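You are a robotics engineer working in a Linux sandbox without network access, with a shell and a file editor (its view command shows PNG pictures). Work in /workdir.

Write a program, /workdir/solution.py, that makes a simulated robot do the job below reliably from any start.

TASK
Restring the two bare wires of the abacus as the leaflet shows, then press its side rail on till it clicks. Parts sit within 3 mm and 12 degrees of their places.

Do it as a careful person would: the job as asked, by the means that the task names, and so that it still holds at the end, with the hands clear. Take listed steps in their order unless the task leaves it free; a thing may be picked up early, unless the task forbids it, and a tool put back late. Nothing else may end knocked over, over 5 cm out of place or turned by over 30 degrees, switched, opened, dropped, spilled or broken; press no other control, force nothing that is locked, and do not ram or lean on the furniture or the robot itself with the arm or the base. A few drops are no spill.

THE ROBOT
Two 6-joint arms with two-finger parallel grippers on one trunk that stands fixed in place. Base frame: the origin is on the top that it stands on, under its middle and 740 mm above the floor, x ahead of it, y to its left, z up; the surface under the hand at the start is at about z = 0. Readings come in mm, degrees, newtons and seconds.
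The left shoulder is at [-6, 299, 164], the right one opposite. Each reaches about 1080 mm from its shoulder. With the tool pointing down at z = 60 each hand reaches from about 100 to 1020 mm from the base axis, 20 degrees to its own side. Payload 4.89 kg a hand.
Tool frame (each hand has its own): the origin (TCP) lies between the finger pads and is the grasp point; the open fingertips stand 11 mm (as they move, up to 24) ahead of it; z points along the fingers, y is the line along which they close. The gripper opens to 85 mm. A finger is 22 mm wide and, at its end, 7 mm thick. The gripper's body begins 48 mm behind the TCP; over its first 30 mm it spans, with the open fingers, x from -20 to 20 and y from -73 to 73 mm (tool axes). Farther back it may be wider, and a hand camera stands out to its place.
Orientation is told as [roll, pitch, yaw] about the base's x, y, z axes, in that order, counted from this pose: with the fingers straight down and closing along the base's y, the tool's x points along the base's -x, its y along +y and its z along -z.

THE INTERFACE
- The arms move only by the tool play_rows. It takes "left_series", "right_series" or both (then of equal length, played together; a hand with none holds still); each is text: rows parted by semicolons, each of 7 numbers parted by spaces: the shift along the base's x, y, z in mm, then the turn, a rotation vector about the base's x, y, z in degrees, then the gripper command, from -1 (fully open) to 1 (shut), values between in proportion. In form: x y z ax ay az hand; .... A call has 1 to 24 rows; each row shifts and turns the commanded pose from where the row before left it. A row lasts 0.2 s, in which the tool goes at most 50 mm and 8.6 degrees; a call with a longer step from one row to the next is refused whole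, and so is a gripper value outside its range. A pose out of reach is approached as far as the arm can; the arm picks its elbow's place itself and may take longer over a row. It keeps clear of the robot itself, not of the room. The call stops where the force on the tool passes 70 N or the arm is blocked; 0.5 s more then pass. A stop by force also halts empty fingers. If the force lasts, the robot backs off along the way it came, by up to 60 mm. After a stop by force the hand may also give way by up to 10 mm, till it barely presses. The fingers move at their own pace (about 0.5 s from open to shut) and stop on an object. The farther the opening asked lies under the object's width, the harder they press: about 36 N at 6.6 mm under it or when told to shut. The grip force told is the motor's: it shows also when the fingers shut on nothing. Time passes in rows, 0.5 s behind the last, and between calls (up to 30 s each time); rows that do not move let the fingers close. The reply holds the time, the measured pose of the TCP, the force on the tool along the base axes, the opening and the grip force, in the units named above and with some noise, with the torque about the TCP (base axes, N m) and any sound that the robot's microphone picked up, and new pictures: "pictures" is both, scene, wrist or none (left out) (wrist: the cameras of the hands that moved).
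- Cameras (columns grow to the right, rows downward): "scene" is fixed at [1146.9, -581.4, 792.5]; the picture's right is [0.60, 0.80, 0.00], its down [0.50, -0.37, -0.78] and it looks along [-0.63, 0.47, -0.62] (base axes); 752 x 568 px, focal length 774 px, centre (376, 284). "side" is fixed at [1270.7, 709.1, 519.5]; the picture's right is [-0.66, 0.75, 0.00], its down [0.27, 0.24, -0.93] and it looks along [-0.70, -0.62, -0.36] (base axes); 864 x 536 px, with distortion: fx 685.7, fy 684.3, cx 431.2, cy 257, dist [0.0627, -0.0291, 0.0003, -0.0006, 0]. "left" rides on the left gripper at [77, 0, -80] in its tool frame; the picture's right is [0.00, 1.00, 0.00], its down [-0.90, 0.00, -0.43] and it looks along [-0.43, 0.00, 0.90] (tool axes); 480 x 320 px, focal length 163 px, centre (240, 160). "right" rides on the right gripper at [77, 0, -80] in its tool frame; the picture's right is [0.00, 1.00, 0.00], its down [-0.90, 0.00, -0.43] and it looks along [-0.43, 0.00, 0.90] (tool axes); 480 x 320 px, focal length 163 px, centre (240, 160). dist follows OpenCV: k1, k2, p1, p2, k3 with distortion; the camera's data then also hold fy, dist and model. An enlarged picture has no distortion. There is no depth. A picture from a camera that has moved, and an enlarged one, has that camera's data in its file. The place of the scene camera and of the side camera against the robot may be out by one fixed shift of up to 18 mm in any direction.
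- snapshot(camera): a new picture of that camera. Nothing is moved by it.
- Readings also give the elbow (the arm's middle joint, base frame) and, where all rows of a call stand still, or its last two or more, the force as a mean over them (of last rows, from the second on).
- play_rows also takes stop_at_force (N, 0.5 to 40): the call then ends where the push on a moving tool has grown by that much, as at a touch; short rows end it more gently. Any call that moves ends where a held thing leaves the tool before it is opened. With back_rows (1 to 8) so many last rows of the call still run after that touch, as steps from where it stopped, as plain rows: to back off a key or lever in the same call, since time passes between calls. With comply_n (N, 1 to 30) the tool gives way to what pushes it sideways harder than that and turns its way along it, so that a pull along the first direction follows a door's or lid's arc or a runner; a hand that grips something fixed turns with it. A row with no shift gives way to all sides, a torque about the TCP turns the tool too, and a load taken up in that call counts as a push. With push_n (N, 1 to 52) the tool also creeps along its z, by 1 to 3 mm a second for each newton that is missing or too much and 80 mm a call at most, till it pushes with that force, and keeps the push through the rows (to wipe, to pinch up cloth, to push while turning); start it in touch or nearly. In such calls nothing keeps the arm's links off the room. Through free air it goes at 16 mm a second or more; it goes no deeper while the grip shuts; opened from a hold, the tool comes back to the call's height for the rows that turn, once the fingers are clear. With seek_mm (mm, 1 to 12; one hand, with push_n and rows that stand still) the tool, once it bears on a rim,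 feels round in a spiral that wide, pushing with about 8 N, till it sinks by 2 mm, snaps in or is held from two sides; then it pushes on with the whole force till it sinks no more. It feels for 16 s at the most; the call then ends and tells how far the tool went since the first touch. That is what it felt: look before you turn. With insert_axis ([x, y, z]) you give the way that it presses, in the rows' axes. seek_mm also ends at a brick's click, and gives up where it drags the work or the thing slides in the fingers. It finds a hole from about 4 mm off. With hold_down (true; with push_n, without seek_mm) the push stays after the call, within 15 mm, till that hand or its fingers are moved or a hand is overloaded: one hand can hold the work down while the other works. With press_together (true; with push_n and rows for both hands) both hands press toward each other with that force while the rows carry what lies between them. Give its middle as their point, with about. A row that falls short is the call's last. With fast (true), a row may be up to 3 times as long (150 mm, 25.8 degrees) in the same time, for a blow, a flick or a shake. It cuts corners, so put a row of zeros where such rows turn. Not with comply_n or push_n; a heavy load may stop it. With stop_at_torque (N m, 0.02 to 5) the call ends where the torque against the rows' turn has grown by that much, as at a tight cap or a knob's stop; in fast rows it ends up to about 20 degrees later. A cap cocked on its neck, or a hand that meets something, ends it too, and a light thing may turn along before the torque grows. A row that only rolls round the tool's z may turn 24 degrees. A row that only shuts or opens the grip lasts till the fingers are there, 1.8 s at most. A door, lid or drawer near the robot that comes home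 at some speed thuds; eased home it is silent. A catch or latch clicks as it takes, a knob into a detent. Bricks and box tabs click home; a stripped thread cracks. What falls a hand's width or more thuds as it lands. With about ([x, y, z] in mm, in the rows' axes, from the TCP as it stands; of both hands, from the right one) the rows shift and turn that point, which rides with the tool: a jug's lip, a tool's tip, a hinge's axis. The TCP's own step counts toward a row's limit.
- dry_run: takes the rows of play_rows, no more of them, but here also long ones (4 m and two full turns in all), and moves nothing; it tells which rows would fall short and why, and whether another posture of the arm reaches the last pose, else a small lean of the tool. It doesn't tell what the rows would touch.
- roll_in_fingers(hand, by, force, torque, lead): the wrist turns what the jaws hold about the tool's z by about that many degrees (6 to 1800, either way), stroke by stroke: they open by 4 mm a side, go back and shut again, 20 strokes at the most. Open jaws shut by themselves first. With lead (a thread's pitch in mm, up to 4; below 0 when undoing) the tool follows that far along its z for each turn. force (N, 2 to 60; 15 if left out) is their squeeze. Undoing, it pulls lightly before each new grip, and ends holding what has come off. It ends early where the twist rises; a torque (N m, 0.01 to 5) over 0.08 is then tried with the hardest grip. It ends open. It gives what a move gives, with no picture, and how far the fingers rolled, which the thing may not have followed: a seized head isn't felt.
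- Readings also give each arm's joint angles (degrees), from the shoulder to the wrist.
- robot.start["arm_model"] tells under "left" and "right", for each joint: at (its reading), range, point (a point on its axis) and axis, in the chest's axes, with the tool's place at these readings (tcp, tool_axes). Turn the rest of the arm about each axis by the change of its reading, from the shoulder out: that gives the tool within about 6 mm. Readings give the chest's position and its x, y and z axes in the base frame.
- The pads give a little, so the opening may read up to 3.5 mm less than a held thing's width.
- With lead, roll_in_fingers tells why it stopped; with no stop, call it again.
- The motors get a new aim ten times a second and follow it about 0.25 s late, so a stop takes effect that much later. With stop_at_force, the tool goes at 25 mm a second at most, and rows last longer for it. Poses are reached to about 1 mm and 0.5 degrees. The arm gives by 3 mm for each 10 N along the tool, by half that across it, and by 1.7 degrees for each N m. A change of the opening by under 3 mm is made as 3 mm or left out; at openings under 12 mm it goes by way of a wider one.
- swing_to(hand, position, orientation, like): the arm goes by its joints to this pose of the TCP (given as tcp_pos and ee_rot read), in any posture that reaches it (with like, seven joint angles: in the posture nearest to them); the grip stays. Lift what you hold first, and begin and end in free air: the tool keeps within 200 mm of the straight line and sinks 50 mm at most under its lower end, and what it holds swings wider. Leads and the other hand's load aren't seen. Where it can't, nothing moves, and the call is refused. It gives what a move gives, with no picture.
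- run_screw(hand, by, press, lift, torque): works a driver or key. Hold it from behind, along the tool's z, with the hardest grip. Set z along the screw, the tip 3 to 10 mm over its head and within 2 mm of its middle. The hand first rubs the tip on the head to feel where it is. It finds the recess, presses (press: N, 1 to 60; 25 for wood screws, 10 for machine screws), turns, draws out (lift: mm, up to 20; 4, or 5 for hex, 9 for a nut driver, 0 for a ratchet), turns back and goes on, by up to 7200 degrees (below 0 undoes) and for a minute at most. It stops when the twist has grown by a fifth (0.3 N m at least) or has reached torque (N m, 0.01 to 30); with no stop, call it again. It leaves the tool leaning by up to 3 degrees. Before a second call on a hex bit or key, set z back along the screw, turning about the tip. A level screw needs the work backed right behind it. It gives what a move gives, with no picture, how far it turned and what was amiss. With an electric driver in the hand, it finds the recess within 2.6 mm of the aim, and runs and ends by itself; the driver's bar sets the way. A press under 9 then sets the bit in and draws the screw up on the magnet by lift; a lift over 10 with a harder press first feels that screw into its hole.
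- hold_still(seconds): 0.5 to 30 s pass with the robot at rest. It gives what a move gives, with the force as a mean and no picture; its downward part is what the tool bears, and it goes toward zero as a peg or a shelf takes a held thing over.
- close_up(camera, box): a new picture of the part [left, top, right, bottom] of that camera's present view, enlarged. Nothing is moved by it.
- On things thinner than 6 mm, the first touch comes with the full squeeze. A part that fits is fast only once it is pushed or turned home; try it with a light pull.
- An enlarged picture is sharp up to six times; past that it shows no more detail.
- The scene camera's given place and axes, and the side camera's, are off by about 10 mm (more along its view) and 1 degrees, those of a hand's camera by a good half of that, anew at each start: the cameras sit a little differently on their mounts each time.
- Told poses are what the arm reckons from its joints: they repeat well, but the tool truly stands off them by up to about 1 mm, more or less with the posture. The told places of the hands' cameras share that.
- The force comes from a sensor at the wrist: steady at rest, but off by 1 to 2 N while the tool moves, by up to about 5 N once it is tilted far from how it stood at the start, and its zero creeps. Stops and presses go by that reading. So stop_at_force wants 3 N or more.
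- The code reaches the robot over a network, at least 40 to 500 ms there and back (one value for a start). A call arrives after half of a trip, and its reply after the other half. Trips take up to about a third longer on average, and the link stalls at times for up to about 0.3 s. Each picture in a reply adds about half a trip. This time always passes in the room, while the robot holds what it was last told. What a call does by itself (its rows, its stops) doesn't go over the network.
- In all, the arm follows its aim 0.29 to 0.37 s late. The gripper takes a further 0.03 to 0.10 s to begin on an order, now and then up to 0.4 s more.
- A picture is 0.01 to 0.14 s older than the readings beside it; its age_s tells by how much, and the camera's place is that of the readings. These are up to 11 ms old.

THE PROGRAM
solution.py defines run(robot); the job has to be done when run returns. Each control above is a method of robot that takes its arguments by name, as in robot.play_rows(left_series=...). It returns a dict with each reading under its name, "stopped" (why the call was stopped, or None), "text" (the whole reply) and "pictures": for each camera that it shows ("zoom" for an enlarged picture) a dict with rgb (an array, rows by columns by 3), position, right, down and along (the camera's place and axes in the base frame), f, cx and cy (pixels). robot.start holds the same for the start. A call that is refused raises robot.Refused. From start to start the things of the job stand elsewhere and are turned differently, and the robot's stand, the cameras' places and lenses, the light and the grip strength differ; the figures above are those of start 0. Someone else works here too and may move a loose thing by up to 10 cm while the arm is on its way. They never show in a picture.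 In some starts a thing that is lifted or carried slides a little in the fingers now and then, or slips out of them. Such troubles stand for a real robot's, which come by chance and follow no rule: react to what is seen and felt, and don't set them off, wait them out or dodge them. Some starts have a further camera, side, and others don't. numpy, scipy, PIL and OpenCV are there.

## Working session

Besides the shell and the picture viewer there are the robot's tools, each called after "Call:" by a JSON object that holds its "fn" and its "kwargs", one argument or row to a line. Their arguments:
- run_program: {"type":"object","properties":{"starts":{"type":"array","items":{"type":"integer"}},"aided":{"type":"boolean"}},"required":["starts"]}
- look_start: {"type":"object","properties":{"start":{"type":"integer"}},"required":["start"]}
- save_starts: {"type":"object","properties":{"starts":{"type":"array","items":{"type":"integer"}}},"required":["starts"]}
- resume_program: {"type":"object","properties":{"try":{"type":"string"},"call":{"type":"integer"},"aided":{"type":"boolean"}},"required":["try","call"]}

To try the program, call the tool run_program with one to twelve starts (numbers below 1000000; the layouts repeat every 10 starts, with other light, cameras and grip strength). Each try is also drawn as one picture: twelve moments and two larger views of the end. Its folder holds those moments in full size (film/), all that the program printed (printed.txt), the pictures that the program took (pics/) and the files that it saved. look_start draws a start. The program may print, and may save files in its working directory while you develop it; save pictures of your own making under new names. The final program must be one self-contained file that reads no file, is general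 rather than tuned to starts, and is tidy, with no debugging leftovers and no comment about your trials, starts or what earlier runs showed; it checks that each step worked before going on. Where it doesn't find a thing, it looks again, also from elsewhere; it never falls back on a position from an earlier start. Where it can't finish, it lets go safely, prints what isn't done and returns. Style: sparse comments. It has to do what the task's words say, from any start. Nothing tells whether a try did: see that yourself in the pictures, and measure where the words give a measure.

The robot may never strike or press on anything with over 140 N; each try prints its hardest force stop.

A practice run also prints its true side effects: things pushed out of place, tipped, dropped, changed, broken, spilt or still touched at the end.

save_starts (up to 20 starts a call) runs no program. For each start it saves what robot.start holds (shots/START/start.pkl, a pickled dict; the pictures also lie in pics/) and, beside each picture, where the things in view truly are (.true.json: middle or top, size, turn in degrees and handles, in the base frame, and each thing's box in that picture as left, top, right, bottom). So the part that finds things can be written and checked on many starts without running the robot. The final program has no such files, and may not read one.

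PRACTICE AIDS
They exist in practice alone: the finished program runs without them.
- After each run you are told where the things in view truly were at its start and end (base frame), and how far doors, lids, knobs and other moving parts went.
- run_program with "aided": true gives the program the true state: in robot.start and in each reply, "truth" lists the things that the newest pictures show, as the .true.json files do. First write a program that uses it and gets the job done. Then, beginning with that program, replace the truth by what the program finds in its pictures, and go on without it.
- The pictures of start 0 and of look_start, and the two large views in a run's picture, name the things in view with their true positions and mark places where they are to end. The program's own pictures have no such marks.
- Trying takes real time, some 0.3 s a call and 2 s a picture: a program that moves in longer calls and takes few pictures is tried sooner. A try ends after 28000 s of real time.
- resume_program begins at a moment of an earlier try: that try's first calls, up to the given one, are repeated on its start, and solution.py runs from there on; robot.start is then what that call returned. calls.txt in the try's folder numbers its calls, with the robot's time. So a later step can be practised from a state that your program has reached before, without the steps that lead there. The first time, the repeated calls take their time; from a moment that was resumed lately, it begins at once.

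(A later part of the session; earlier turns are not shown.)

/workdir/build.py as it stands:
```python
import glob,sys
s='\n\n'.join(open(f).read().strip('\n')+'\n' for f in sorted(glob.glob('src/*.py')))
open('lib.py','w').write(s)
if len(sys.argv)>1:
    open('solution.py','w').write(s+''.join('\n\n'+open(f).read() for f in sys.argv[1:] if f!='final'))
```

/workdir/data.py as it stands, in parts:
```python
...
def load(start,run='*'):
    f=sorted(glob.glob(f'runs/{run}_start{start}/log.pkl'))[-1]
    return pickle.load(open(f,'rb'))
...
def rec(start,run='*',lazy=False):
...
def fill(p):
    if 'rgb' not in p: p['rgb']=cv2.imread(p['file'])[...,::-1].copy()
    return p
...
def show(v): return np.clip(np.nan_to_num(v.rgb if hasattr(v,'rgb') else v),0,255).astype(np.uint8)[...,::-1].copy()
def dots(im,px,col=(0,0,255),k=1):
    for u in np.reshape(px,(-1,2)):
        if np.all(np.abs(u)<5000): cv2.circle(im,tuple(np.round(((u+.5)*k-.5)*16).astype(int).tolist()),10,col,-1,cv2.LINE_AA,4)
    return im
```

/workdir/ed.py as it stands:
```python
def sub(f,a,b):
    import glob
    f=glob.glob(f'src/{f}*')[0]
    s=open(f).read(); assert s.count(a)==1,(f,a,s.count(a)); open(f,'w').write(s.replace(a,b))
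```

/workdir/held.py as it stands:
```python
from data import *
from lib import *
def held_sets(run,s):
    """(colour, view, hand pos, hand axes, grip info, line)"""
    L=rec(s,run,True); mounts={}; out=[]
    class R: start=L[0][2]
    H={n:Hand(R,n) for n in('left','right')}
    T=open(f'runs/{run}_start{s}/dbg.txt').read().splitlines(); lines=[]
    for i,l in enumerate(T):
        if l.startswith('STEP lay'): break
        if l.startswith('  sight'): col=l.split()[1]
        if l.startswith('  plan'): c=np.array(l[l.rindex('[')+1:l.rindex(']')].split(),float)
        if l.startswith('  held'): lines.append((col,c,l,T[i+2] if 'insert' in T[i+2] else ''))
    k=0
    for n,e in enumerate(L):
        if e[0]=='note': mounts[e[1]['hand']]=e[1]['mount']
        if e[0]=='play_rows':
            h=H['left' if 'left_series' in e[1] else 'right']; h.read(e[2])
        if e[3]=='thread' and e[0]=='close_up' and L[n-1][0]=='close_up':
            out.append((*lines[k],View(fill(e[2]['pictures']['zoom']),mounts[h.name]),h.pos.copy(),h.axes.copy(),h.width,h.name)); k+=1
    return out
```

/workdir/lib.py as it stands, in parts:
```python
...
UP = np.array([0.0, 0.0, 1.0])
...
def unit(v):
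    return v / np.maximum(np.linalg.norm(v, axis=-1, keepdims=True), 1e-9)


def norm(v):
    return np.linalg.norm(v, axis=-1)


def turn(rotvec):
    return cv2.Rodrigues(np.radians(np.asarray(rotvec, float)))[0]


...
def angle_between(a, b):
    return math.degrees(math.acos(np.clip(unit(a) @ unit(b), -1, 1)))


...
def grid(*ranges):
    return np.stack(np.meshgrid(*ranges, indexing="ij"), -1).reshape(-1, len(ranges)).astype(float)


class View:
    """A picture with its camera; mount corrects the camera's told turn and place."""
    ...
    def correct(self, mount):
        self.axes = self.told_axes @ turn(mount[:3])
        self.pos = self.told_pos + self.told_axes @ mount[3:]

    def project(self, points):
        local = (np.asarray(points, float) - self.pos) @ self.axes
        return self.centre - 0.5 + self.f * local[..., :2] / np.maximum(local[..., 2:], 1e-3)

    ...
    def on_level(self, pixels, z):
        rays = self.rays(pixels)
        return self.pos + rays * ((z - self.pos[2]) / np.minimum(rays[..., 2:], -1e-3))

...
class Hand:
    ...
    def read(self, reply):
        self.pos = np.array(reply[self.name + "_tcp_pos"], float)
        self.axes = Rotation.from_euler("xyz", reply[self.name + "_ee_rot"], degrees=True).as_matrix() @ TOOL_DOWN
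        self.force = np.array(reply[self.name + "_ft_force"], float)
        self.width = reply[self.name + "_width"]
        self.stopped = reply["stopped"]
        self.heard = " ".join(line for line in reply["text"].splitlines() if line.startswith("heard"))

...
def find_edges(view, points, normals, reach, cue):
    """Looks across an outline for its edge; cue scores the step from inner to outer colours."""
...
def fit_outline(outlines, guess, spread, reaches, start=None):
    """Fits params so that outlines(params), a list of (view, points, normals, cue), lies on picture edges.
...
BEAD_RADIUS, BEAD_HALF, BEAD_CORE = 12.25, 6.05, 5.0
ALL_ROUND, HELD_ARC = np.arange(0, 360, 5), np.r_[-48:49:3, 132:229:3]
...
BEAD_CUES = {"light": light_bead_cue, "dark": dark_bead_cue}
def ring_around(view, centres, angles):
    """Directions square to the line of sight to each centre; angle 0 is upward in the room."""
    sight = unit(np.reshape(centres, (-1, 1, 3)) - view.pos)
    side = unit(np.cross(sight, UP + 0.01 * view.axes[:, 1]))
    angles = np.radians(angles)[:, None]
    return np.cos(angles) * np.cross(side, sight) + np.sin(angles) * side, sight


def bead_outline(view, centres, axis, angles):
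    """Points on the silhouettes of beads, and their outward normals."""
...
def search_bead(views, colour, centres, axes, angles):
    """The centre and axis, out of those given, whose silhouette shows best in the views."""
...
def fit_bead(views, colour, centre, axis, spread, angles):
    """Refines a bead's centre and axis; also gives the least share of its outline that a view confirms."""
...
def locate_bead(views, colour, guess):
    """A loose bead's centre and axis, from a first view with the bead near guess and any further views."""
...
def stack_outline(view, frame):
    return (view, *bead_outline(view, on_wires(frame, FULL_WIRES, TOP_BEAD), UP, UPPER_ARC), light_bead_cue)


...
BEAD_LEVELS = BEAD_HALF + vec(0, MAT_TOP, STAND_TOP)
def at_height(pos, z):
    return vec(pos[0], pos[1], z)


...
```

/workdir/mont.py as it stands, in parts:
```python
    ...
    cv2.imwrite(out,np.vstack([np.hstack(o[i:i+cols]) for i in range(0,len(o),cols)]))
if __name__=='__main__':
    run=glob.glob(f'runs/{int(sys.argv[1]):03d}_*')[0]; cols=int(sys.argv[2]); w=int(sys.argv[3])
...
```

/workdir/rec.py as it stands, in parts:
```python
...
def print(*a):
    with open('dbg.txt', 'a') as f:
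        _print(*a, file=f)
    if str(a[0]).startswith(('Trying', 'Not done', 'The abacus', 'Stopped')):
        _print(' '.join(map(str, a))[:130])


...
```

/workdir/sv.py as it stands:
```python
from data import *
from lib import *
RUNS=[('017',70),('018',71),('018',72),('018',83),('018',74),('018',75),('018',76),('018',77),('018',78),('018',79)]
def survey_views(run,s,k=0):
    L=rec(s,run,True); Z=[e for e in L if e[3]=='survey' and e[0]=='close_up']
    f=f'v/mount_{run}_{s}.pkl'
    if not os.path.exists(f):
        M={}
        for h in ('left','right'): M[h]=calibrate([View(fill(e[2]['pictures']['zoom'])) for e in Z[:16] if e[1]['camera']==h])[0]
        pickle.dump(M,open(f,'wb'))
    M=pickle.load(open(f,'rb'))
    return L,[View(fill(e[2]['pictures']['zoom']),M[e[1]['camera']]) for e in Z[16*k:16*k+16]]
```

```bash
cd /workdir && python3 build.py && cat > t_g.py <<'EOF'
from sv import *
import lib
OUT={}
for run,s in RUNS:
    L=rec(s,run,True)
    f=f'v/mount_{run}_{s}.pkl'
    if not os.path.exists(f): survey_views(run,s)
    M=pickle.load(open(f,'rb'))
    for n,e in enumerate(L):
        if e[0]!='note': continue
        h=e[1]['hand']; Z=[x for x in L[:n] if x[3]=='gauge' and x[0]=='close_up'][-5:]
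        views=[View(fill(x[2]['pictures']['zoom'])) for x in Z]
        def outlines(p):
            for view in views: view.correct(p[:6])
            return [stack_outline(view,p[6:]) for view in views]
        fr=e[1]['frame'].copy(); fr[2]=0
        row=[]
        for name,sp in (('old',[0.3]*3+[1.5]*3+[5,5,2,3]),('a',[0.3]*3+[2.5]*3+[5,5,0.5,3]),('b',[0.4]*3+[2.5]*3+[5,5,0.15,3])):
            p,sh=fit_outline(outlines,[*M[h],*fr],sp,(14,8,4,2,2))
            OUT[run,s,h,name]=p
            print(s,h[0],name.ljust(3),(p[:6]-M[h]).round(2),p[6:].round(2),sh.round(2),sh.mean().round(3))
pickle.dump(OUT,open('v/gauges.pkl','wb'))
EOF
time python3 t_g.py
```

```text
70 l old [ 0.06  0.03 -0.12 -0.53  1.3   1.35] [503.49  80.41  -0.83  90.16] [1.   0.83 0.79 0.96 0.95] 0.906
70 l a   [ 0.12  0.04 -0.12 -0.58  1.78  1.03] [503.48  80.43  -0.31  90.15] [1.   0.84 0.82 0.99 0.95] 0.92
70 l b   [ 0.16  0.06 -0.17 -0.61  2.02  0.82] [503.48  80.44  -0.03  90.21] [1.   0.84 0.81 1.   0.94] 0.917
70 r old [ 0.09  0.   -0.13 -1.09  0.65 -0.75] [505.16  79.37   0.24  90.25] [0.99 0.75 0.86 1.   0.94] 0.906
70 r a   [ 0.09  0.03 -0.12 -1.19  0.65 -0.71] [505.17  79.37   0.13  90.26] [0.99 0.76 0.86 1.   0.94] 0.909
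70 r b   [ 0.1   0.05 -0.18 -1.22  0.6  -0.62] [505.19  79.37   0.02  90.31] [0.99 0.75 0.86 1.   0.94] 0.906
71 r old [-0.12  0.08 -0.06  0.   -0.59  0.03] [504.97  79.73   1.89  90.14] [0.97 0.87 0.87 1.   0.97] 0.938
71 r a   [-0.19  0.06 -0.04  0.02 -1.52  1.05] [504.93  79.7    0.47  90.11] [0.97 0.89 0.87 0.97 1.  ] 0.941
71 r b   [-0.19  0.09 -0.08 -0.05 -1.65  1.45] [504.95  79.71   0.03  90.16] [0.97 0.87 0.87 0.64 1.  ] 0.871
71 l old [ 0.05  0.19 -0.13 -0.05  1.14  0.25] [504.34  79.5    0.21  90.22] [0.96 0.87 0.92 1.   1.  ] 0.951
71 l a   [ 0.07  0.2  -0.12 -0.06  1.17  0.34] [504.35  79.5    0.09  90.22] [0.96 0.87 0.92 1.   1.  ] 0.951
71 l b   [ 0.08  0.25 -0.21 -0.22  1.15  0.44] [504.38  79.5    0.01  90.33] [0.96 0.89 0.92 1.   1.  ] 0.954
72 r old [ 0.09 -0.08 -0.09  0.04 -0.05  0.02] [ 505.19 -119.98    0.23   90.1 ] [1.   0.88 0.84 1.   0.99] 0.941
72 r a   [ 0.07 -0.08 -0.08  0.04 -0.17  0.1 ] [ 505.19 -119.97    0.1    90.1 ] [1.   0.88 0.84 1.   0.99] 0.941
72 r b   [ 0.07 -0.08 -0.11  0.07 -0.23  0.15] [ 505.18 -119.99    0.02   90.13] [1.   0.88 0.84 1.   0.99] 0.941
72 l old [ 0.07  0.02 -0.04 -0.88  0.02  0.27] [ 505.9  -119.15   -1.2    90.06] [1.   0.95 0.84 0.99 1.  ] 0.956
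72 l a   [ 0.13  0.05 -0.03 -1.01  0.6  -0.31] [ 505.89 -119.19   -0.42   90.05] [1.   0.92 0.84 1.   1.  ] 0.952
72 l b   [ 0.15  0.05 -0.03 -1.04  0.84 -0.64] [ 505.89 -119.2    -0.04   90.06] [1.   0.85 0.84 1.   1.  ] 0.939
83 r old [ 0.2  -0.08  0.08 -0.54  0.96  0.1 ] [ 504.89 -119.37   -0.72   89.91] [1.   0.76 0.85 0.97 1.  ] 0.917
83 r a   [ 0.26 -0.07  0.06 -0.61  1.47 -0.27] [ 504.94 -119.39   -0.2    89.93] [1.   0.73 0.87 0.97 1.  ] 0.914
83 r b   [ 0.31 -0.09  0.09 -0.57  1.74 -0.39] [ 504.93 -119.41   -0.02   89.89] [1.   0.73 0.87 0.97 1.  ] 0.914
83 l old [-0.08 -0.11  0.04 -0.23 -0.54 -0.58] [ 504.38 -118.84   -0.64   89.93] [0.96 0.89 0.92 1.   0.99] 0.952
83 l a   [-0.06 -0.1   0.04 -0.25 -0.28 -0.87] [ 504.37 -118.83   -0.24   89.93] [0.96 0.89 0.92 1.   0.99] 0.952
83 l b   [-0.06 -0.12  0.09 -0.19 -0.18 -1.01] [ 504.36 -118.82   -0.03   89.88] [0.96 0.89 0.92 1.   0.99] 0.952
74 r old [-0.07 -0.03  0.06  0.06  0.22 -0.26] [ 504.79 -119.79    0.97   89.96] [0.97 0.95 0.92 1.   0.97] 0.964
74 r a   [-0.11 -0.02  0.07  0.02 -0.17  0.14] [ 504.79 -119.8     0.4    89.95] [0.97 0.97 0.92 1.   0.97] 0.967
74 r b   [-0.13 -0.02  0.11  0.01 -0.4   0.43] [ 504.78 -119.8     0.04   89.91] [0.97 0.98 0.92 1.   0.97] 0.97
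74 l old [ 0.11 -0.06  0.06  0.28  0.35  0.62] [ 503.85 -119.72   -0.68   89.87] [1.   0.83 0.86 1.   0.97] 0.933
74 l a   [ 0.16 -0.07  0.07  0.29  0.73  0.35] [ 503.85 -119.73   -0.26   89.86] [1.   0.81 0.84 1.   0.99] 0.929
74 l b   [ 0.2  -0.09  0.12  0.32  0.99  0.2 ] [ 503.84 -119.74   -0.03   89.81] [0.99 0.78 0.83 1.   0.99] 0.916
75 r old [-0.15  0.07  0.04 -0.43 -0.7   0.67] [504.69  80.45   0.76  89.98] [1.   0.89 0.87 1.   1.  ] 0.952
75 r a   [-0.21  0.08  0.04 -0.45 -1.14  1.06] [504.7   80.47   0.26  89.99] [1.   0.9  0.89 1.   1.  ] 0.958
75 r b   [-0.24  0.09  0.05 -0.49 -1.38  1.24] [504.7   80.48   0.03  89.98] [1.   0.9  0.89 1.   1.  ] 0.958
75 l old [ 0.04  0.05  0.07 -0.17  1.15  0.4 ] [504.52  79.97  -0.36  89.91] [0.96 0.85 0.88 1.   0.99] 0.935
75 l a   [ 0.09  0.05  0.08 -0.19  1.44  0.29] [504.53  79.97  -0.13  89.9 ] [0.96 0.85 0.88 1.   1.  ] 0.938
75 l b   [ 0.11  0.06  0.11 -0.23  1.59  0.22] [504.52  79.97  -0.02  89.87] [0.96 0.85 0.9  1.   1.  ] 0.941
76 r old [ 0.28 -0.07 -0.08 -1.12  0.8   0.56] [ 505.1  -120.37    0.27   90.26] [0.96 0.63 0.89 1.   0.99] 0.894
76 r a   [ 0.31 -0.02 -0.07 -1.27  0.77  0.68] [ 505.08 -120.36    0.11   90.25] [0.97 0.6  0.91 1.   0.99] 0.894
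76 r b   [ 0.36 -0.02 -0.1  -1.27  0.89  0.76] [ 505.08 -120.37    0.02   90.27] [0.97 0.57 0.91 1.   0.99] 0.89
77 r old [ 0.05  0.07  0.04 -0.73 -0.59 -0.16] [ 505.14 -120.07    0.62   90.06] [0.99 0.97 0.97 1.   1.  ] 0.984
77 r a   [ 0.01  0.09  0.03 -0.8  -0.9   0.07] [ 505.14 -120.07    0.29   90.07] [0.99 0.97 0.97 1.   1.  ] 0.984
77 r b   [-0.    0.1   0.04 -0.85 -1.07  0.26] [ 505.14 -120.07    0.04   90.07] [0.99 0.97 0.97 1.   1.  ] 0.984
78 l old [ 0.05 -0.16  0.04  0.96  0.51  0.03] [504.05 129.68  -0.49  89.88] [0.95 0.92 0.92 0.99 0.99] 0.952
78 l a   [ 0.08 -0.19  0.04  1.06  0.8  -0.2 ] [504.04 129.67  -0.15  89.87] [0.95 0.9  0.92 0.97 0.99] 0.946
78 l b   [ 0.11 -0.23  0.08  1.18  0.93 -0.28] [504.03 129.66  -0.02  89.83] [0.96 0.88 0.92 0.99 1.  ] 0.951
79 r old [-0.05 -0.14 -0.15  0.78  0.21 -0.33] [ 505.89 -119.9     1.69   90.23] [1.   0.89 0.92 0.96 1.  ] 0.956
79 r a   [-0.07 -0.19 -0.12  0.94 -0.5   0.74] [ 505.86 -119.94    0.31   90.19] [1.   0.91 0.92 0.79 1.  ] 0.925
79 r b   [-0.05 -0.22 -0.15  1.05 -0.56  1.01] [ 505.86 -119.95    0.02   90.22] [1.   0.92 0.91 0.62 1.  ] 0.889
real	0m5.131s
user	0m5.117s
sys	0m0.100s
```

```bash
cd /workdir && cat > t_r.py <<'EOF'
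from sv import *
import re
for run,s in RUNS:
    T=open(f'runs/{run}_start{s}/dbg.txt').read().splitlines(); D={}; F={}; I={}; last=None
    for i,l in enumerate(T):
        if l.startswith('STEP lay'): break
        if l.startswith('gauge'): F[l.split()[1]]=float(l.split('] [')[1].split()[2])
        if l.startswith('  plan') and T[i-2].startswith('  raw'):
            h=l.split()[1]; z=float(T[i-2].split(']')[0].split()[-1]); z2=float(T[i-1].split(']')[0].split()[-1])
            if 'tilt 0 ' in T[i-1]: D.setdefault(h,[]).append(z-z2)
        if l.startswith('  insert'):
            f=np.array(l.split('] [')[1].split(']')[0].split(),float); I.setdefault(h,[]).append((l.split()[1][0],*f[:2]))
    for h in D: print(s,h[0],'frame z %.2f'%F[h],'raw-level %.2f +- %.2f n=%d'%(np.median(D[h]),np.std(D[h]),len(D[h])),' Fx',np.round([f[1] for f in I[h] if f[0]=='T'],1),'fails',sum(f[0]=='F' for f in I[h]))
EOF
python3 t_r.py
```

```text
Traceback (most recent call last):
  File "/workdir/t_r.py", line 12, in <module>
    f=np.array(l.split('] [')[1].split(']')[0].split(),float); I.setdefault(h,[]).append((l.split()[1][0],*f[:2]))
                                                                            ^
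NameError: name 'h' is not defined
```

```bash
cd /workdir && sed -n 1,30p runs/017_start70/dbg.txt | cut -c1-200; sed -n 1,40p runs/018_start79/dbg.txt | cut -c1-200
```

```text
STEP light bead 1 of bare wire 1
survey [504.  82.   0.  90.] 0.68 [524. 422.   0.   0.] 0.87 [('d', 556, -252, 0), ('d', 494, -250, 0), ('l', 440, 312, 0), ('l', 494, -194, 0), ('l', 462, 362, 0), ('l', 530, 240, 0), ('l', 494, -136
gauge left [ 0.06  0.03 -0.12 -0.53  1.31  1.35] [503.49  80.41  -0.82  90.16] [1.   0.84 0.79 0.96 0.95]
  sight light [439.9 312.2  17.4] tilt 4 share 1.00
  sight light [440.3 312.2  15.5] tilt 6 share 0.68
  plan left 0 [ 0. -0.  0.] [ 0.   0.  19.3]
  grip [ 1.1 -0.2  0.3] 22.2 [0.1 0.  0.4]
  wires [-0.45  0.13  0.    0.  ] [0.96 0.88]
  held [ 0.82 -0.42 -0.22] [0.04 0.   0.  ] 0.86 22.2
  settled [-0.69 -0.73 -0.61]
  insert True [  0.5  -0.2 -18.8] [-0.2  0.3  0.6] 22.2
  count 1.0
STEP light bead 2 of bare wire 1
  sight light [464.1 360.1  16.8] tilt 5 share 1.00
  sight light [464.6 359.9  15.3] tilt 5 share 0.57
  plan left 0 [ 0. -0.  0.] [ 0.   0.  19.3]
  grip [ 0.1 -0.5  0.2] 24.2 [0.  0.7 0.3]
  wires [ 0.53 -0.4  -0.    0.  ] [0.9  0.94]
  held [-0.04  0.07 -0.29] [0.05 0.   0.  ] 0.86 24.2
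  settled [-0.27  0.2   0.36]
  insert True [  0.2  -0.4 -19.7] [0.2 0.1 0.1] 24.2
  count 1.0
STEP light bead 3 of bare wire 1
  sight light [ 491.6 -135.2   18.1] tilt 8 share 1.00
  sight light [ 492.  -135.2   15.5] tilt 8 share 0.68
  plan left 0 [ 0. -0.  0.] [ 0.   0.  19.3]
  grip [-0.2  0.7  1.1] 24.6 [0.2 0.4 0.4]
  wires [-0.5  -0.33 -0.    0.01] [0.9  0.88]
  held [ 0.52 -0.33 -0.26] [0.04 0.01 0.  ] 0.85 24.6
  settled [-0.27  0.2  -0.26]
STEP str 0 0
survey [ 508. -120.    0.   90.] 0.57 [510.  318.    0.   71.4] 0.84 [('d', 602, 30, 0), ('d', 624, 156, 0), ('d', 496, -452, 0), ('d', 558, -454, 0), ('l', 496, -396, 0), ('l', 494, -336, 0), ('l', 5
gauge right [-0.05 -0.14 -0.15  0.77  0.21 -0.32] [ 505.9  -119.9     1.69   90.23] [1.   0.91 0.92 0.96 1.  ]
  raw [ 495.1 -394.8   17.5] tilt 7
  sight light [ 495.7 -394.9   16.1] tilt 0 share 0.79
  raw [ 494.6 -394.7   19.1] tilt 4
  sight light [ 492.9 -394.6   22. ] tilt 0 share 0.83
  plan right 0 [ 0. -0.  0.] [ 0.   0.  19.3]
  grip [ 0.6 -0.3 -0.1] 24.3 [-0.5  0.4  0.4]
  wires [-0.26 -0.17 -0.   -0.01] [0.97 0.98]
  held [ 0.46 -0.33  0.26] [-0.04  0.    0.  ] 0.79 24.3
  settled [-0.17  0.   -0.01]
  insert True [  0.    0.1 -18.8] [-0.8  0.5  0.3] 24.3
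  count 0.96
STEP str 0 1
  raw [ 494.4 -336.1   17.5] tilt 7
  sight light [ 495.2 -336.2   16.1] tilt 0 share 0.78
  raw [ 494.3 -336.    17.6] tilt 6
  sight light [ 495.6 -335.4   16.1] tilt 0 share 0.47
  plan right 0 [ 0. -0.  0.] [ 0.   0.  19.3]
  grip [0.  0.  0.4] 24.3 [-0.3  0.3  0.8]
  wires [0.28 0.26 0.   0.02] [0.92 0.98]
  held [-1.91  0.03  0.02] [0. 0. 0.] 0.52 24.3
  settled [ 0.39  0.11 -0.17]
  insert False [ 0.3  0.2 -6.5] [-0.5  0.4  0.1] 24.3
  wires [-0.24  0.06 -0.   -0.01] [0.95 1.  ]
  held [0.95 0.01 0.01] [ 0.01 -0.    0.  ] 0.53 24.3
  settled [-0.52 -0.14  0.93]
  insert False [ 0.4  0.1 -7.6] [-0.6  0.6  1.4] 24.3
  wires [ 0.24  0.02 -0.   -0.  ] [0.93 0.98]
  held [-0.86  0.44  0.01] [ 0.01 -0.    0.  ] 0.48 24.3
  settled [ 0.31  0.18 -0.98]
  insert False [ 0.2  0.1 -5.7] [-0.3  0.7  0.2] 24.3
  wires [-0.12  0.01  0.    0.01] [0.95 0.98]
  held [-0.11 -0.29  0.02] [0.01 0.   0.  ] 0.5 24.3
  settled [ 0.04  0.07 -0.1 ]
  insert True [  0.6  -0.2 -18.8] [-0.3  0.6  1.5] 24.3
  count 1.0
STEP str 0 2
  raw [ 557.7 -394.8   17.8] tilt 8
```

```bash
cd /workdir && sed -i "s/^for run,s in RUNS:/for run,s in RUNS[1:]:/" t_r.py && python3 t_r.py; cat > t_h.py <<'EOF'
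from held import *
from sv import RUNS
import lib,sys
def free_fit(view,col,guess,axis,arc=HELD_ARC):
    ring,sight=ring_around(view,guess,[0,90]); B=np.vstack([ring[0],sight[0]])
    def outl(p):
        lib.BEAD_CORE=5+p[3]
        return [(view,*bead_outline(view,guess+p[:3]@B,axis,arc),BEAD_CUES[col])]
    p,sh=fit_outline(outl,np.zeros(4),(3,3,8,2),(10,6,4,2,2)); lib.BEAD_CORE=5
    return p,sh[0]
for run,s in RUNS[1:]:
    D={}
    for col,c,l,ins,view,pos,axes,w,h in held_sets(run,s):
        if abs(c[2]-19.3)>0.1: continue
        guess=pos+axes@c
        shifts = grid(np.arange(-9, 9.1, 0.6), [-0.6, 0, 0.6], [0]) @ axes.T
        found=search_bead([view],col,guess+shifts,[UP],HELD_ARC)[0]
        p,sh=free_fit(view,col,found,UP)
        D.setdefault((h,col),[]).append((p[2],5+p[3],sh))
    for k,v in sorted(D.items()):
        v=np.array(v); print(s,k,len(v),'depth',v[:,0].round(1)[:9],'core',np.median(v[:,1]).round(1),'share',v[:,2].min().round(2))
EOF
time python3 t_h.py
```

```text
71 r frame z 1.89 raw-level 2.20 +- 1.87 n=7  Fx [0.2 0.  0.2 0.9] fails 1
71 l frame z 0.43 raw-level 0.20 +- 0.65 n=12  Fx [-0.2 -0.1  0.1 -0.6 -0.4 -0.4  0.1  0.2  0.  -0.1] fails 0
72 r frame z 0.23 raw-level 1.50 +- 1.22 n=16  Fx [ 0.3 -0.1 -0.2 -0.5 -0.4  0.  -0.3 -0.3 -0.3 -0.3 -0.7 -0.7 -0.5 -0.3] fails 0
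83 r frame z -0.72 raw-level 0.70 +- 1.19 n=16  Fx [-0.3 -0.6 -0.6 -0.4 -1.4  0.2 -0.4 -0.4 -0.2 -0.9 -0.7 -1.  -1.4 -1. ] fails 0
74 r frame z 0.97 raw-level 1.90 +- 0.41 n=18  Fx [-0.2 -0.5 -0.2 -0.5  0.1 -0.3 -0.2  0.1 -0.4 -0.4 -0.4 -0.9  0.1 -0.6] fails 1
75 r frame z 0.76 raw-level 1.55 +- 0.68 n=8  Fx [ 0.8  0.6  0.2  0.6  0.4  0.3  0.  -0.1] fails 0
75 l frame z -0.36 raw-level -0.65 +- 0.90 n=6  Fx [ 0.  -0.3 -0.2  0.  -0.1 -0.5] fails 0
76 r frame z 0.28 raw-level 1.80 +- 1.27 n=14  Fx [-0.4 -0.4 -0.6  0.2 -0.9 -0.3  0.2 -0.2 -0.7 -0.4 -0.1 -0.5 -0.2 -0.2] fails 0
77 r frame z 0.62 raw-level 1.70 +- 0.51 n=17  Fx [0.5 0.5 0.6 0.6 0.1 0.3 0.7 0.2 0.4 0.8 0.2 0.6 0.1 0.4] fails 0
78 l frame z -0.49 raw-level -0.30 +- 1.21 n=15  Fx [-0.2 -0.2 -0.2  0.  -0.3 -0.1 -0.7 -0.3 -0.3  0.  -0.2  0.2 -0.2 -0.4] fails 0
79 r frame z 1.69 raw-level 2.50 +- 1.92 n=14  Fx [-0.8 -0.3 -0.7 -0.1 -0.6 -0.4 -0.9 -0.7 -0.8 -0.5 -1.3 -0.6 -0.5 -0.6] fails 16
71 ('left', 'light') 8 depth [-3.5 -3.3 -3.4 -4.2 -4.6 -3.7 -6.5 -5. ] core 4.9 share 0.74
71 ('right', 'dark') 2 depth [-4.7 -5.6] core 4.7 share 0.74
71 ('right', 'light') 5 depth [-6.5  1.4  1.3 -4.1 -5.3] core 4.8 share 0.79
72 ('right', 'dark') 4 depth [-2.7 -3.6 -3.  -4.2] core 4.8 share 0.83
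72 ('right', 'light') 10 depth [-5.5 -4.9 -3.5 -2.3 -5.  -3.7 -5.  -3.5 -3.8] core 4.9 share 0.85
83 ('right', 'dark') 3 depth [-0.8 -0.2 -1.5] core 4.7 share 0.89
83 ('right', 'light') 10 depth [-3.6 -3.  -1.3 -3.9 -2.4 -2.5 -2.9 -3.1 -2.5] core 4.9 share 0.83
74 ('right', 'dark') 5 depth [-5.8 -6.1 -5.8 -4.  -4. ] core 4.8 share 0.82
74 ('right', 'light') 13 depth [-4.4 -5.9 -2.5 -4.3 -5.1 -4.5 -4.4 -3.5 -4.1] core 4.8 share 0.76
75 ('left', 'dark') 2 depth [-1.8 -0.7] core 4.9 share 0.88
75 ('left', 'light') 4 depth [-4.2 -1.4 -4.6 -2.3] core 5.2 share 0.85
75 ('right', 'dark') 2 depth [-2.7 -3.2] core 4.8 share 0.88
75 ('right', 'light') 6 depth [-4.7 -4.1 -5.7 -4.7 -4.5 -3.7] core 5.0 share 0.83
76 ('right', 'dark') 4 depth [-3.5 -1.7 -3.4 -2.7] core 4.8 share 0.85
76 ('right', 'light') 10 depth [-3.6 -3.6 -4.2 -5.2 -4.4 -2.2 -4.3 -3.7 -3.1] core 5.0 share 0.83
77 ('right', 'dark') 4 depth [-1.9 -2.1 -2.4 -2.9] core 5.1 share 0.92
77 ('right', 'light') 13 depth [-4.6 -4.1 -4.  -2.7 -4.1 -3.8 -4.5 -3.9 -2.4] core 5.1 share 0.83
78 ('left', 'dark') 4 depth [-1.  -0.3  0.4  0.4] core 4.7 share 0.88
78 ('left', 'light') 10 depth [-2.1 -2.6 -2.  -3.2 -2.5 -3.4 -3.4 -2.6 -1.6] core 5.1 share 0.85
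79 ('right', 'dark') 4 depth [-5.  -5.  -3.9 -3.8] core 4.9 share 0.76
79 ('right', 'light') 26 depth [ 1.7 -4.9 -6.  -6.4 -6.  -5.3 -6.  -6.7 -6.5] core 5.4 share 0.53
real	0m3.656s
user	0m3.653s
sys	0m0.147s
```

```bash
cd /workdir && cat > t_s.py <<'EOF'
from held import *
from sv import RUNS
import lib,re
G=pickle.load(open('v/gauges.pkl','rb'))
def looks(run,s):
    L=rec(s,run,True); Z=[e for e in L if e[3]=='pick' and e[0]=='close_up']
    T=open(f'runs/{run}_start{s}/dbg.txt').read().splitlines(); out=[]; k=0
    for i,l in enumerate(T):
        if l.startswith('  sight'):
            e=Z[k]; k+=1
            if T[i+1].startswith('  plan') and 'tilt 0 ' in l:
                c=np.array(l[l.index('[')+1:l.index(']')].split(),float); h=e[1]['camera']
                out.append((l.split()[1],c,h,[View(fill(x[2]['pictures']['zoom']),G[run,s,h,'b'][:6]) for x in Z[k-2:k]]))
    assert k==len(Z)
    return out
def resid(view,col,c,arc):
    c,_,sh=fit_bead([view],col,c,UP,(3,3,0.01,0.01,0.01),arc)
    pts,nr=bead_outline(view,c,UP,arc); px,ac,st,seen=find_edges(view,pts,nr,6,BEAD_CUES[col])
    r=np.sum((px-view.project(pts))*ac,1)*norm(c-view.pos)/view.f; r[st<0.2]=np.nan
    return r,angle_between(view.pos-c,UP)
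if __name__=='__main__':
    R={}; arc=np.arange(0,360,15)
    for run,s in RUNS[1:]:
        for col,c,h,V in looks(run,s):
            if abs(c[2]-16.05)>.3: continue
            for n,v in zip(('hover','low'),V): R.setdefault((n,col),[]).append(resid(v,col,c,arc))
        for col,c,l,ins,view,pos,axes,w,h in held_sets(run,s):
            if abs(c[2]-19.3)>0.1: continue
            view.correct(G[run,s,h,'b'][:6]); R.setdefault(('held',col),[]).append(resid(view,col,pos+axes@c,arc))
    print(arc[:12])
    for k,v in sorted(R.items()):
        m=np.nanmedian([r for r,_ in v],0); print(k,len(v),'view angle %.0f'%np.median([a for _,a in v])); print('   ',((m[:12]+m[12:])/2).round(2))
EOF
time python3 t_s.py 2>&1 | grep -v -i warn
```

```text
[  0  15  30  45  60  75  90 105 120 135 150 165]
('held', 'dark') 34 view angle 37
    [ 0.14  0.1   0.11  0.1   0.17 -0.17 -0.21 -0.17  0.09  0.09  0.1   0.11]
('held', 'light') 115 view angle 39
    [ 0.2   0.21  0.21  0.15  0.04  0.01  0.02 -0.16  0.02  0.19  0.18  0.17]
('hover', 'dark') 31 view angle 15
    [-0.26 -0.25 -0.23 -0.22 -0.18 -0.17 -0.18 -0.18 -0.2  -0.24 -0.23 -0.26]
('hover', 'light') 66 view angle 15
    [0.25 0.26 0.25 0.2  0.15 0.07 0.05 0.06 0.1  0.16 0.2  0.23]
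('low', 'dark') 31 view angle 28
    [-0.04 -0.02 -0.07 -0.13 -0.11 -0.09 -0.04 -0.06 -0.12 -0.11 -0.13 -0.03]
('low', 'light') 66 view angle 27
    [0.25 0.26 0.28 0.3  0.27 0.14 0.07 0.13 0.22 0.29 0.27 0.25]
real	0m7.158s
user	0m6.813s
sys	0m0.220s
```

```bash
cd /workdir && cp -r src v/src_018 && python3 - <<'EOF'
from ed import sub
sub('30','BEAD_RADIUS, BEAD_HALF, BEAD_CORE = 12.25, 6.05, 5.0','BEAD_RADIUS, BEAD_HALF = 12.25, 6.05')
sub('30','''def bead_outline(view, centres, axis, angles):
    """Points on the silhouettes of beads, and their outward normals."""
    ring, sight = ring_around(view, centres, angles)
    centres = np.reshape(centres, (-1, 1, 3))
    normals, bulge = ring, BEAD_RADIUS - BEAD_CORE
    for _ in range(2):
        rise = (normals @ axis)[..., None]
        flat = normals - rise * axis
        extent = np.hypot(bulge * norm(flat)[..., None], BEAD_HALF * rise)
        rim = BEAD_CORE * unit(flat) + (bulge ** 2 * flat + BEAD_HALF ** 2 * rise * axis) / extent
''','''def bead_outline(view, centres, axis, angles, swell=0.0):
    """Points on the silhouettes of beads, and their outward normals; blur makes them swell or shrink."""
    ring, sight = ring_around(view, centres, angles)
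    centres, normals = np.reshape(centres, (-1, 1, 3)), ring
    for _ in range(2):
        flat = unit(normals - (normals @ axis)[..., None] * axis)
        rim = (BEAD_RADIUS - BEAD_HALF) * flat + (BEAD_HALF + swell) * normals
''')
sub('30','''        return [(view, *bead_outline(view, p[:3], turn(p[3:] @ hinges) @ axis, angles), BEAD_CUES[colour])
                for view in views]

    p, shares = fit_outline(outlines, [*centre, 0, 0], spread, (6, 4, 2, 2))
    return p[:3], turn(p[3:] @ hinges) @ axis, shares.min()
''','''        return [(view, *bead_outline(view, p[:3], turn(p[3:5] @ hinges) @ axis, angles, p[5]), BEAD_CUES[colour])
                for view in views]

    p, shares = fit_outline(outlines, [*centre, 0, 0, 0], [*spread, 0.2], (6, 4, 2, 2))
    return p[:3], turn(p[3:5] @ hinges) @ axis, shares.min()
''')
EOF
python3 build.py && python3 t_g.py | grep ' b ' && cat > t_s2.py <<'EOF'
from t_s import *
for run,s in RUNS[1:]:
    R={}
    for col,c,h,V in looks(run,s):
        c1,a1=locate_bead(V[:1],col,at_height(c,16.05)); c2,a2=locate_bead(V,col,c1)
        lv=BEAD_LEVELS[:2][np.abs(BEAD_LEVELS[:2]-c2[2]).argmin()]
        c3,_,sh=fit_bead(V[1:],col,V[1].on_level(V[1].project(c2),lv),UP,(2,2,.1,1,1),ALL_ROUND)
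        R.setdefault(h,[]).append((c2[2]-lv,angle_between(a1*np.sign(a1[2]),UP),angle_between(a2*np.sign(a2[2]),UP),sh))
    for h,v in R.items():
        v=np.array(v); print(s,h[0],'raw-level',np.percentile(v[:,0],[0,50,100]).round(1),'tilt max',v[:,1:3].max(0).round(),'share',np.sort(v[:,3])[:3])
    R={}
    for col,c,l,ins,view,pos,axes,w,h in held_sets(run,s):
        if abs(c[2]-19.3)>0.1: continue
        view.correct(G[run,s,h,'b'][:6]); guess=pos+axes@c
        shifts = grid(np.arange(-9, 9.1, 0.6), [-0.6, 0, 0.6], [0]) @ axes.T
        f=search_bead([view],col,guess+shifts,[UP],HELD_ARC)
        f,t,sh=fit_bead([view],col,*f,(2,2,0.3,2,2),HELD_ARC)
        R.setdefault(h,[]).append((*((f-guess)@axes),sh))
    for h,v in R.items():
        v=np.array(v); print('      held',h[0],'x',v[:,0].round(1)[:14],'share',np.sort(v[:,3])[:3])
EOF
time python3 t_s2.py
```

```text
70 l b   [ 0.15  0.06 -0.16 -0.58  2.08  0.63] [503.48  80.46  -0.03  90.19] [1.   0.83 0.81 0.97 0.94] 0.908
70 r b   [ 0.11  0.05 -0.2  -1.23  0.75 -0.76] [505.21  79.37   0.    90.34] [0.99 0.76 0.84 1.   0.94] 0.906
71 r b   [-0.2   0.09 -0.07 -0.06 -1.62  1.25] [504.95  79.71   0.03  90.15] [0.97 0.9  0.89 0.95 1.  ] 0.942
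71 l b   [ 0.1   0.25 -0.22 -0.21  1.33  0.27] [504.38  79.49  -0.    90.32] [0.96 0.87 0.92 1.   1.  ] 0.951
72 r b   [ 0.11 -0.08 -0.12  0.05  0.01  0.03] [ 505.2  -119.99   -0.     90.13] [1.   0.88 0.85 1.   0.99] 0.944
72 l b   [ 0.15  0.04 -0.01 -1.    0.94 -0.81] [ 505.9  -119.23   -0.03   90.03] [1.   0.85 0.86 0.92 1.  ] 0.927
83 r b   [ 0.33 -0.08  0.07 -0.59  1.9  -0.54] [ 504.95 -119.42   -0.03   89.92] [1.   0.71 0.83 0.99 1.  ] 0.907
83 l b   [-0.05 -0.12  0.11 -0.19 -0.05 -1.16] [ 504.36 -118.81   -0.03   89.87] [0.96 0.89 0.92 1.   1.  ] 0.954
74 r b   [-0.12 -0.03  0.09  0.05 -0.28  0.23] [ 504.79 -119.8     0.04   89.94] [0.97 0.98 0.92 1.   0.97] 0.97
74 l b   [ 0.22 -0.08  0.13  0.28  1.17  0.05] [ 503.86 -119.74   -0.04   89.81] [1.   0.79 0.84 1.   0.99] 0.925
75 r b   [-0.22  0.1   0.04 -0.52 -1.22  1.07] [504.7   80.47   0.02  89.99] [1.   0.89 0.89 1.   1.  ] 0.955
75 l b   [ 0.15  0.06  0.12 -0.24  1.8   0.11] [504.53  79.95  -0.03  89.86] [0.96 0.81 0.89 1.   1.  ] 0.934
76 r b   [ 0.39 -0.03 -0.09 -1.25  1.12  0.64] [ 505.1  -120.38    0.     90.27] [0.99 0.65 0.91 1.   0.99] 0.906
77 r b   [ 0.02  0.1   0.04 -0.87 -0.9   0.1 ] [ 505.14 -120.07    0.02   90.07] [0.99 0.97 0.97 1.   1.  ] 0.984
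78 l b   [ 0.13 -0.22  0.07  1.13  1.12 -0.44] [504.04 129.64  -0.02  89.83] [0.95 0.83 0.92 0.97 1.  ] 0.935
79 r b   [-0.07 -0.22 -0.15  1.04 -0.52  0.81] [ 505.87 -119.95    0.02   90.22] [1.   0.92 0.92 0.82 1.  ] 0.934
71 r raw-level [-0.5  0.4  0.7] tilt max [44.  2.] share [0.96 0.97 0.99]
71 l raw-level [-0.8  0.2  1.6] tilt max [58.  3.] share [0.81 0.89 0.94]
      held r x [-0.5 -0.4 -0.1  2.6  2.1  0.9 -0.3] share [0.68 0.76 0.79]
      held l x [ 1.1  0.4  1.8 -1.1  0.2 -1.2 -2.1 -2.2] share [0.71 0.79 0.86]
72 r raw-level [0.9 2.2 3.1] tilt max [32.  5.] share [0.96 0.97 0.99]
      held r x [-2.4 -0.9  0.2 -0.  -0.7 -1.3 -0.7 -1.7 -1.3 -0.3  0.2  0.  -0.7 -0.4] share [0.82 0.85 0.86]
83 r raw-level [0.4 2.5 3.6] tilt max [39. 23.] share [0.5  0.96 0.96]
      held r x [-1.6  0.2  0.4 -2.9 -0.8 -0.  -2.3 -1.8 -0.5 -0.5 -1.2 -1.7  0.9] share [0.86 0.86 0.86]
74 r raw-level [0.  0.9 1.8] tilt max [20.  5.] share [0.92 0.96 0.97]
      held r x [ 0.2 -0.3  1.5  0.6 -2.5 -2.1 -0.1 -0.7 -0.9  0.4  0.9  0.9  0.9 -2.6] share [0.56 0.65 0.7 ]
75 r raw-level [-0.4  0.5  1.6] tilt max [6. 3.] share [0.96 0.97 1.  ]
75 l raw-level [-0.   0.8  1.7] tilt max [38.  4.] share [0.97 0.99 0.99]
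      held r x [ 0.5  0.5 -1.3  1.1  2.7  0.1 -0.1 -0.2] share [0.85 0.85 0.85]
      held l x [-1.6  1.2 -1.3 -0.7 -0.1  0.2] share [0.91 0.94 0.94]
76 r raw-level [-1.3  2.   4. ] tilt max [32. 10.] share [0.97 0.99 0.99]
      held r x [ 0.3 -0.9 -2.  -1.1 -0.7  0.5 -1.5 -0.8 -0.7  1.3  1.2 -0.1 -0.7  1.7] share [0.82 0.85 0.88]
77 r raw-level [0.  1.2 2.4] tilt max [34.  4.] share [0.86 0.9  0.93]
      held r x [-0.4 -1.1  0.5  0.4  0.6 -0.2 -0.9  1.   0.4  1.2  0.8 -1.  -0.2  0.3] share [0.77 0.79 0.79]
78 l raw-level [0.6 1.6 2.3] tilt max [33.  4.] share [0.92 0.93 0.94]
      held l x [ 0.8 -0.7  0.7 -1.1  0.2  0.9 -0.8 -0.4 -1.3 -0.2  0.4 -0.6 -0.1  0.6] share [0.83 0.88 0.89]
79 r raw-level [-0.5  1.4  2.5] tilt max [32.  6.] share [0.86 0.89 0.93]
      held r x [ 1.9  0.6  1.6  0.8  0.9 -0.3  0.7  0.6  0.3  0.4  0.9  1.4  1.   1.2] share [0.36 0.5  0.65]
real	0m52.753s
user	0m52.525s
sys	0m0.137s
```

```bash
cd /workdir && cat > t_s3.py <<'EOF'
from t_s import *
ims=[]
for run,s in [('018',74),('018',79),('018',71)]:
    for col,c,l,ins,view,pos,axes,w,h in held_sets(run,s):
        if abs(c[2]-19.3)>0.1: continue
        view.correct(G[run,s,h,'b'][:6]); guess=pos+axes@c
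        shifts = grid(np.arange(-9, 9.1, 0.6), [-0.6, 0, 0.6], [0]) @ axes.T
        f=search_bead([view],col,guess+shifts,[UP],HELD_ARC)
        f,t,sh=fit_bead([view],col,*f,(2,2,0.3,2,2),HELD_ARC)
        if sh<0.72:
            print(s,col,sh,(f-guess)@axes,t,w)
            im=dots(show(view),view.project(bead_outline(view,f,t,HELD_ARC)[0])); ims.append(im)
ims=(ims+[0*ims[0]]*9)[:9]
cv2.imwrite('v/a.png',np.vstack([np.hstack(ims[k:k+3]) for k in (0,3,6)]))
EOF
python3 t_s3.py
```

```text
74 dark 0.6515151515151515 [-0.05 -0.45 -0.04] [-0.01  0.    1.  ] 22.8
74 light 0.5606060606060606 [-2.56  0.19 -0.04] [-0.01  0.01  1.  ] 22.8
74 dark 0.696969696969697 [ 0.33  0.15 -0.03] [0. 0. 1.] 22.4
79 light 0.5 [ 1.87 -0.21  0.  ] [-0.  0.  1.] 24.3
79 dark 0.7121212121212122 [ 1.38 -0.51 -0.02] [-0.01  0.01  1.  ] 24.3
79 light 0.6515151515151515 [ 0.94  0.17 -0.07] [-0.01  0.01  1.  ] 24.3
79 light 0.36363636363636365 [ 2.75 -0.03  0.  ] [-0. -0.  1.] 22.7
79 dark 0.6818181818181818 [ 1.24  0.19 -0.01] [-0.01  0.    1.  ] 24.3
79 dark 0.6818181818181818 [ 1.21  0.22 -0.01] [-0.    0.01  1.  ] 23.7
71 light 0.6818181818181818 [-0.47 -0.17 -0.07] [-0.02 -0.    1.  ] 22.9
71 light 0.7121212121212122 [-2.12 -0.49 -0.12] [-0.02 -0.    1.  ] 22.9
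```

View /workdir/v/a.png

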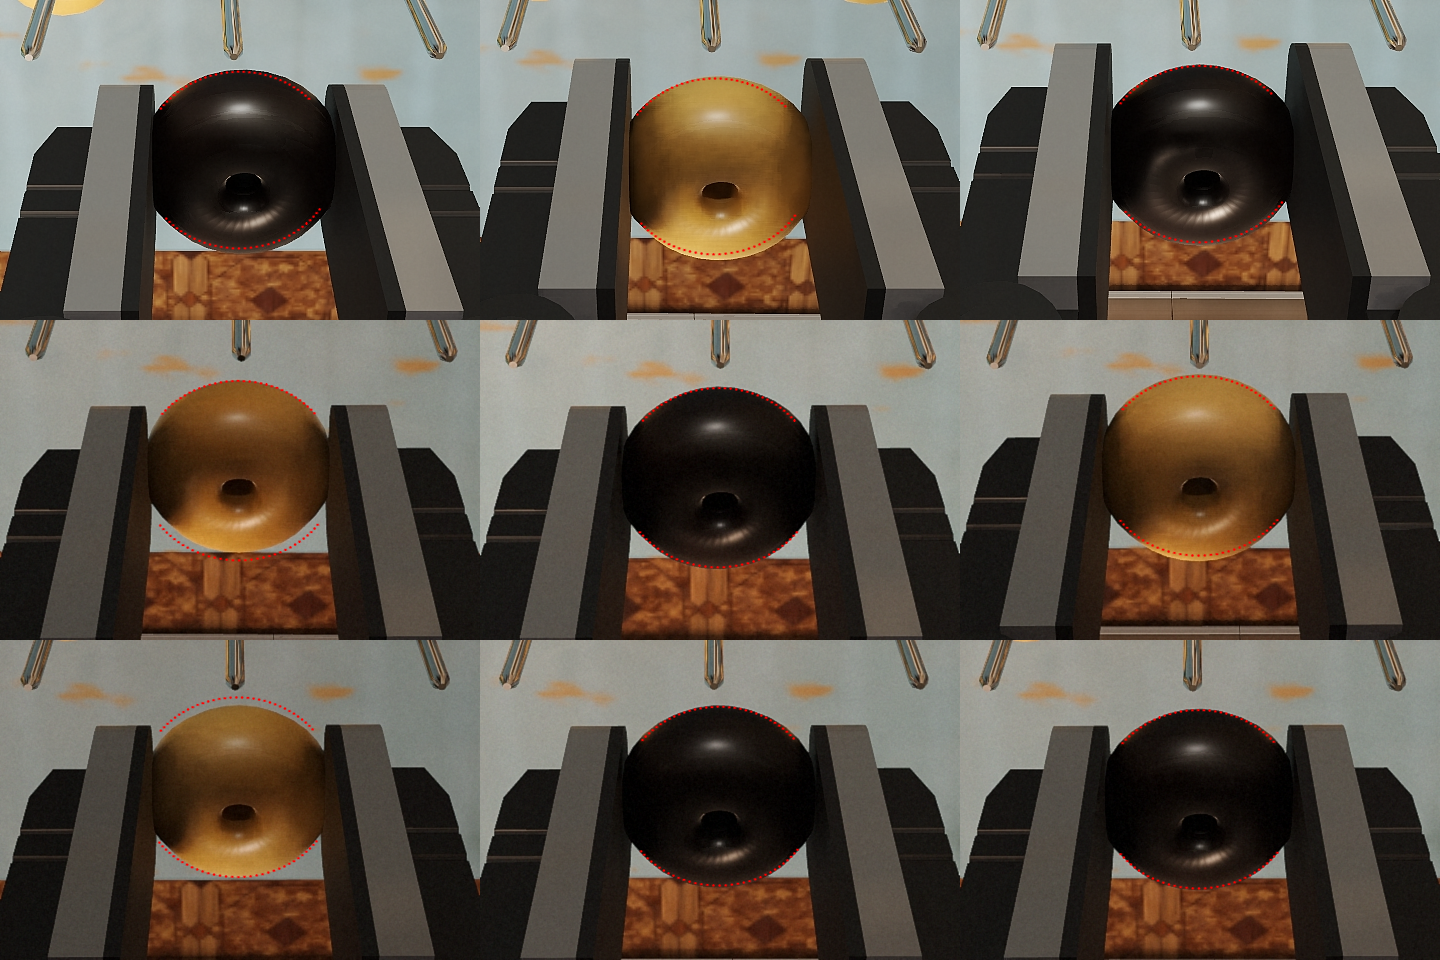

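```bash
cd /workdir && python3 - <<'EOF'
from ed import sub
sub('30','''    p, shares = fit_outline(outlines, [*centre, 0, 0, 0], [*spread, 0.2], (6, 4, 2, 2))
''','''    scale = views[-1].f / norm(centre - views[-1].pos)
    p, shares = fit_outline(outlines, [*centre, 0, 0, 0], [*spread, 0.05 * scale], (1.7 * scale, 6, 4, 2, 2))
''')
EOF
python3 build.py && sed -i 's/sh<0.72/sh<0.76/' t_s3.py && python3 t_s3.py; python3 t_s2.py
```

```text
74 light 0.7575757575757576 [-2.76  0.66 -0.05] [-0.01 -0.    1.  ] 22.8
74 dark 0.7272727272727273 [ 0.28  0.2  -0.02] [0.01 0.   1.  ] 22.4
79 dark 0.7424242424242424 [ 0.8   0.15 -0.02] [-0.  0.  1.] 24.3
79 dark 0.7575757575757576 [ 1.35 -0.47 -0.02] [-0.    0.01  1.  ] 24.3
79 dark 0.6666666666666666 [ 1.22  0.2  -0.  ] [-0.  0.  1.] 24.3
79 dark 0.6818181818181818 [ 1.2   0.22 -0.  ] [-0.    0.01  1.  ] 23.7
71 light 0.696969696969697 [-2.19 -0.49 -0.05] [-0.  0.  1.] 22.9
71 r raw-level [-0.5  0.4  0.7] tilt max [45.  2.] share [0.96 0.97 0.99]
71 l raw-level [-0.8  0.2  1.7] tilt max [59.  3.] share [0.81 0.89 0.92]
      held r x [-0.5 -0.4 -0.1  2.7  2.1  0.9 -0.3] share [0.77 0.77 0.82]
      held l x [ 1.1  0.3  1.8 -1.2  0.2 -1.2 -2.2 -2.2] share [0.7  0.85 0.88]
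72 r raw-level [-0.7  2.2  3.1] tilt max [32. 22.] share [0.96 0.97 0.99]
      held r x [-2.5 -0.9  0.2 -0.1 -0.7 -1.3 -0.7 -1.7 -1.3 -0.3  0.2  0.  -0.7 -0.4] share [0.85 0.88 0.89]
83 r raw-level [0.6 2.5 3.6] tilt max [40. 24.] share [0.94 0.96 0.96]
      held r x [-1.6  0.2  0.4 -2.9 -0.8 -0.  -2.3 -1.8 -0.5 -0.6 -1.2 -1.7  0.9] share [0.86 0.86 0.88]
74 r raw-level [0.  0.9 1.8] tilt max [21.  5.] share [0.92 0.96 0.96]
      held r x [ 0.2 -0.3  1.5  0.6 -2.5 -2.2 -0.2 -0.7 -0.9  0.4  0.9  0.9  0.9 -2.8] share [0.73 0.76 0.77]
75 r raw-level [-0.4  0.5  1.6] tilt max [6. 2.] share [0.96 0.96 1.  ]
75 l raw-level [-0.1  0.8  1.7] tilt max [39.  4.] share [0.93 0.99 0.99]
      held r x [ 0.5  0.5 -1.4  1.1  2.7  0.1 -0.1 -0.2] share [0.83 0.85 0.85]
      held l x [-1.6  1.2 -1.3 -0.7 -0.1  0.2] share [0.91 0.91 0.95]
76 r raw-level [-1.2  2.   4.2] tilt max [33. 10.] share [0.97 0.97 0.97]
      held r x [ 0.3 -0.9 -2.  -1.1 -0.7  0.5 -1.5 -0.8 -0.7  1.3  1.2 -0.1 -0.7  1.7] share [0.83 0.85 0.89]
77 r raw-level [0.  1.2 2.4] tilt max [34.  4.] share [0.88 0.88 0.93]
      held r x [-0.4 -1.1  0.5  0.3  0.6 -0.2 -1.   1.   0.4  1.2  0.8 -1.  -0.2  0.3] share [0.8  0.8  0.83]
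78 l raw-level [0.7 1.5 2.3] tilt max [35.  4.] share [0.9  0.93 0.94]
      held l x [ 0.8 -0.7  0.7 -1.1  0.2  0.9 -0.8 -0.5 -1.4 -0.2  0.4 -0.6 -0.1  0.6] share [0.85 0.85 0.86]
79 r raw-level [-0.5  1.4  2.5] tilt max [33.  6.] share [0.85 0.89 0.93]
      held r x [ 2.5  0.6  1.6  0.7  0.9 -0.3  0.7  0.5  0.3  0.3  0.8  1.3  1.   1.1] share [0.67 0.68 0.74]
```

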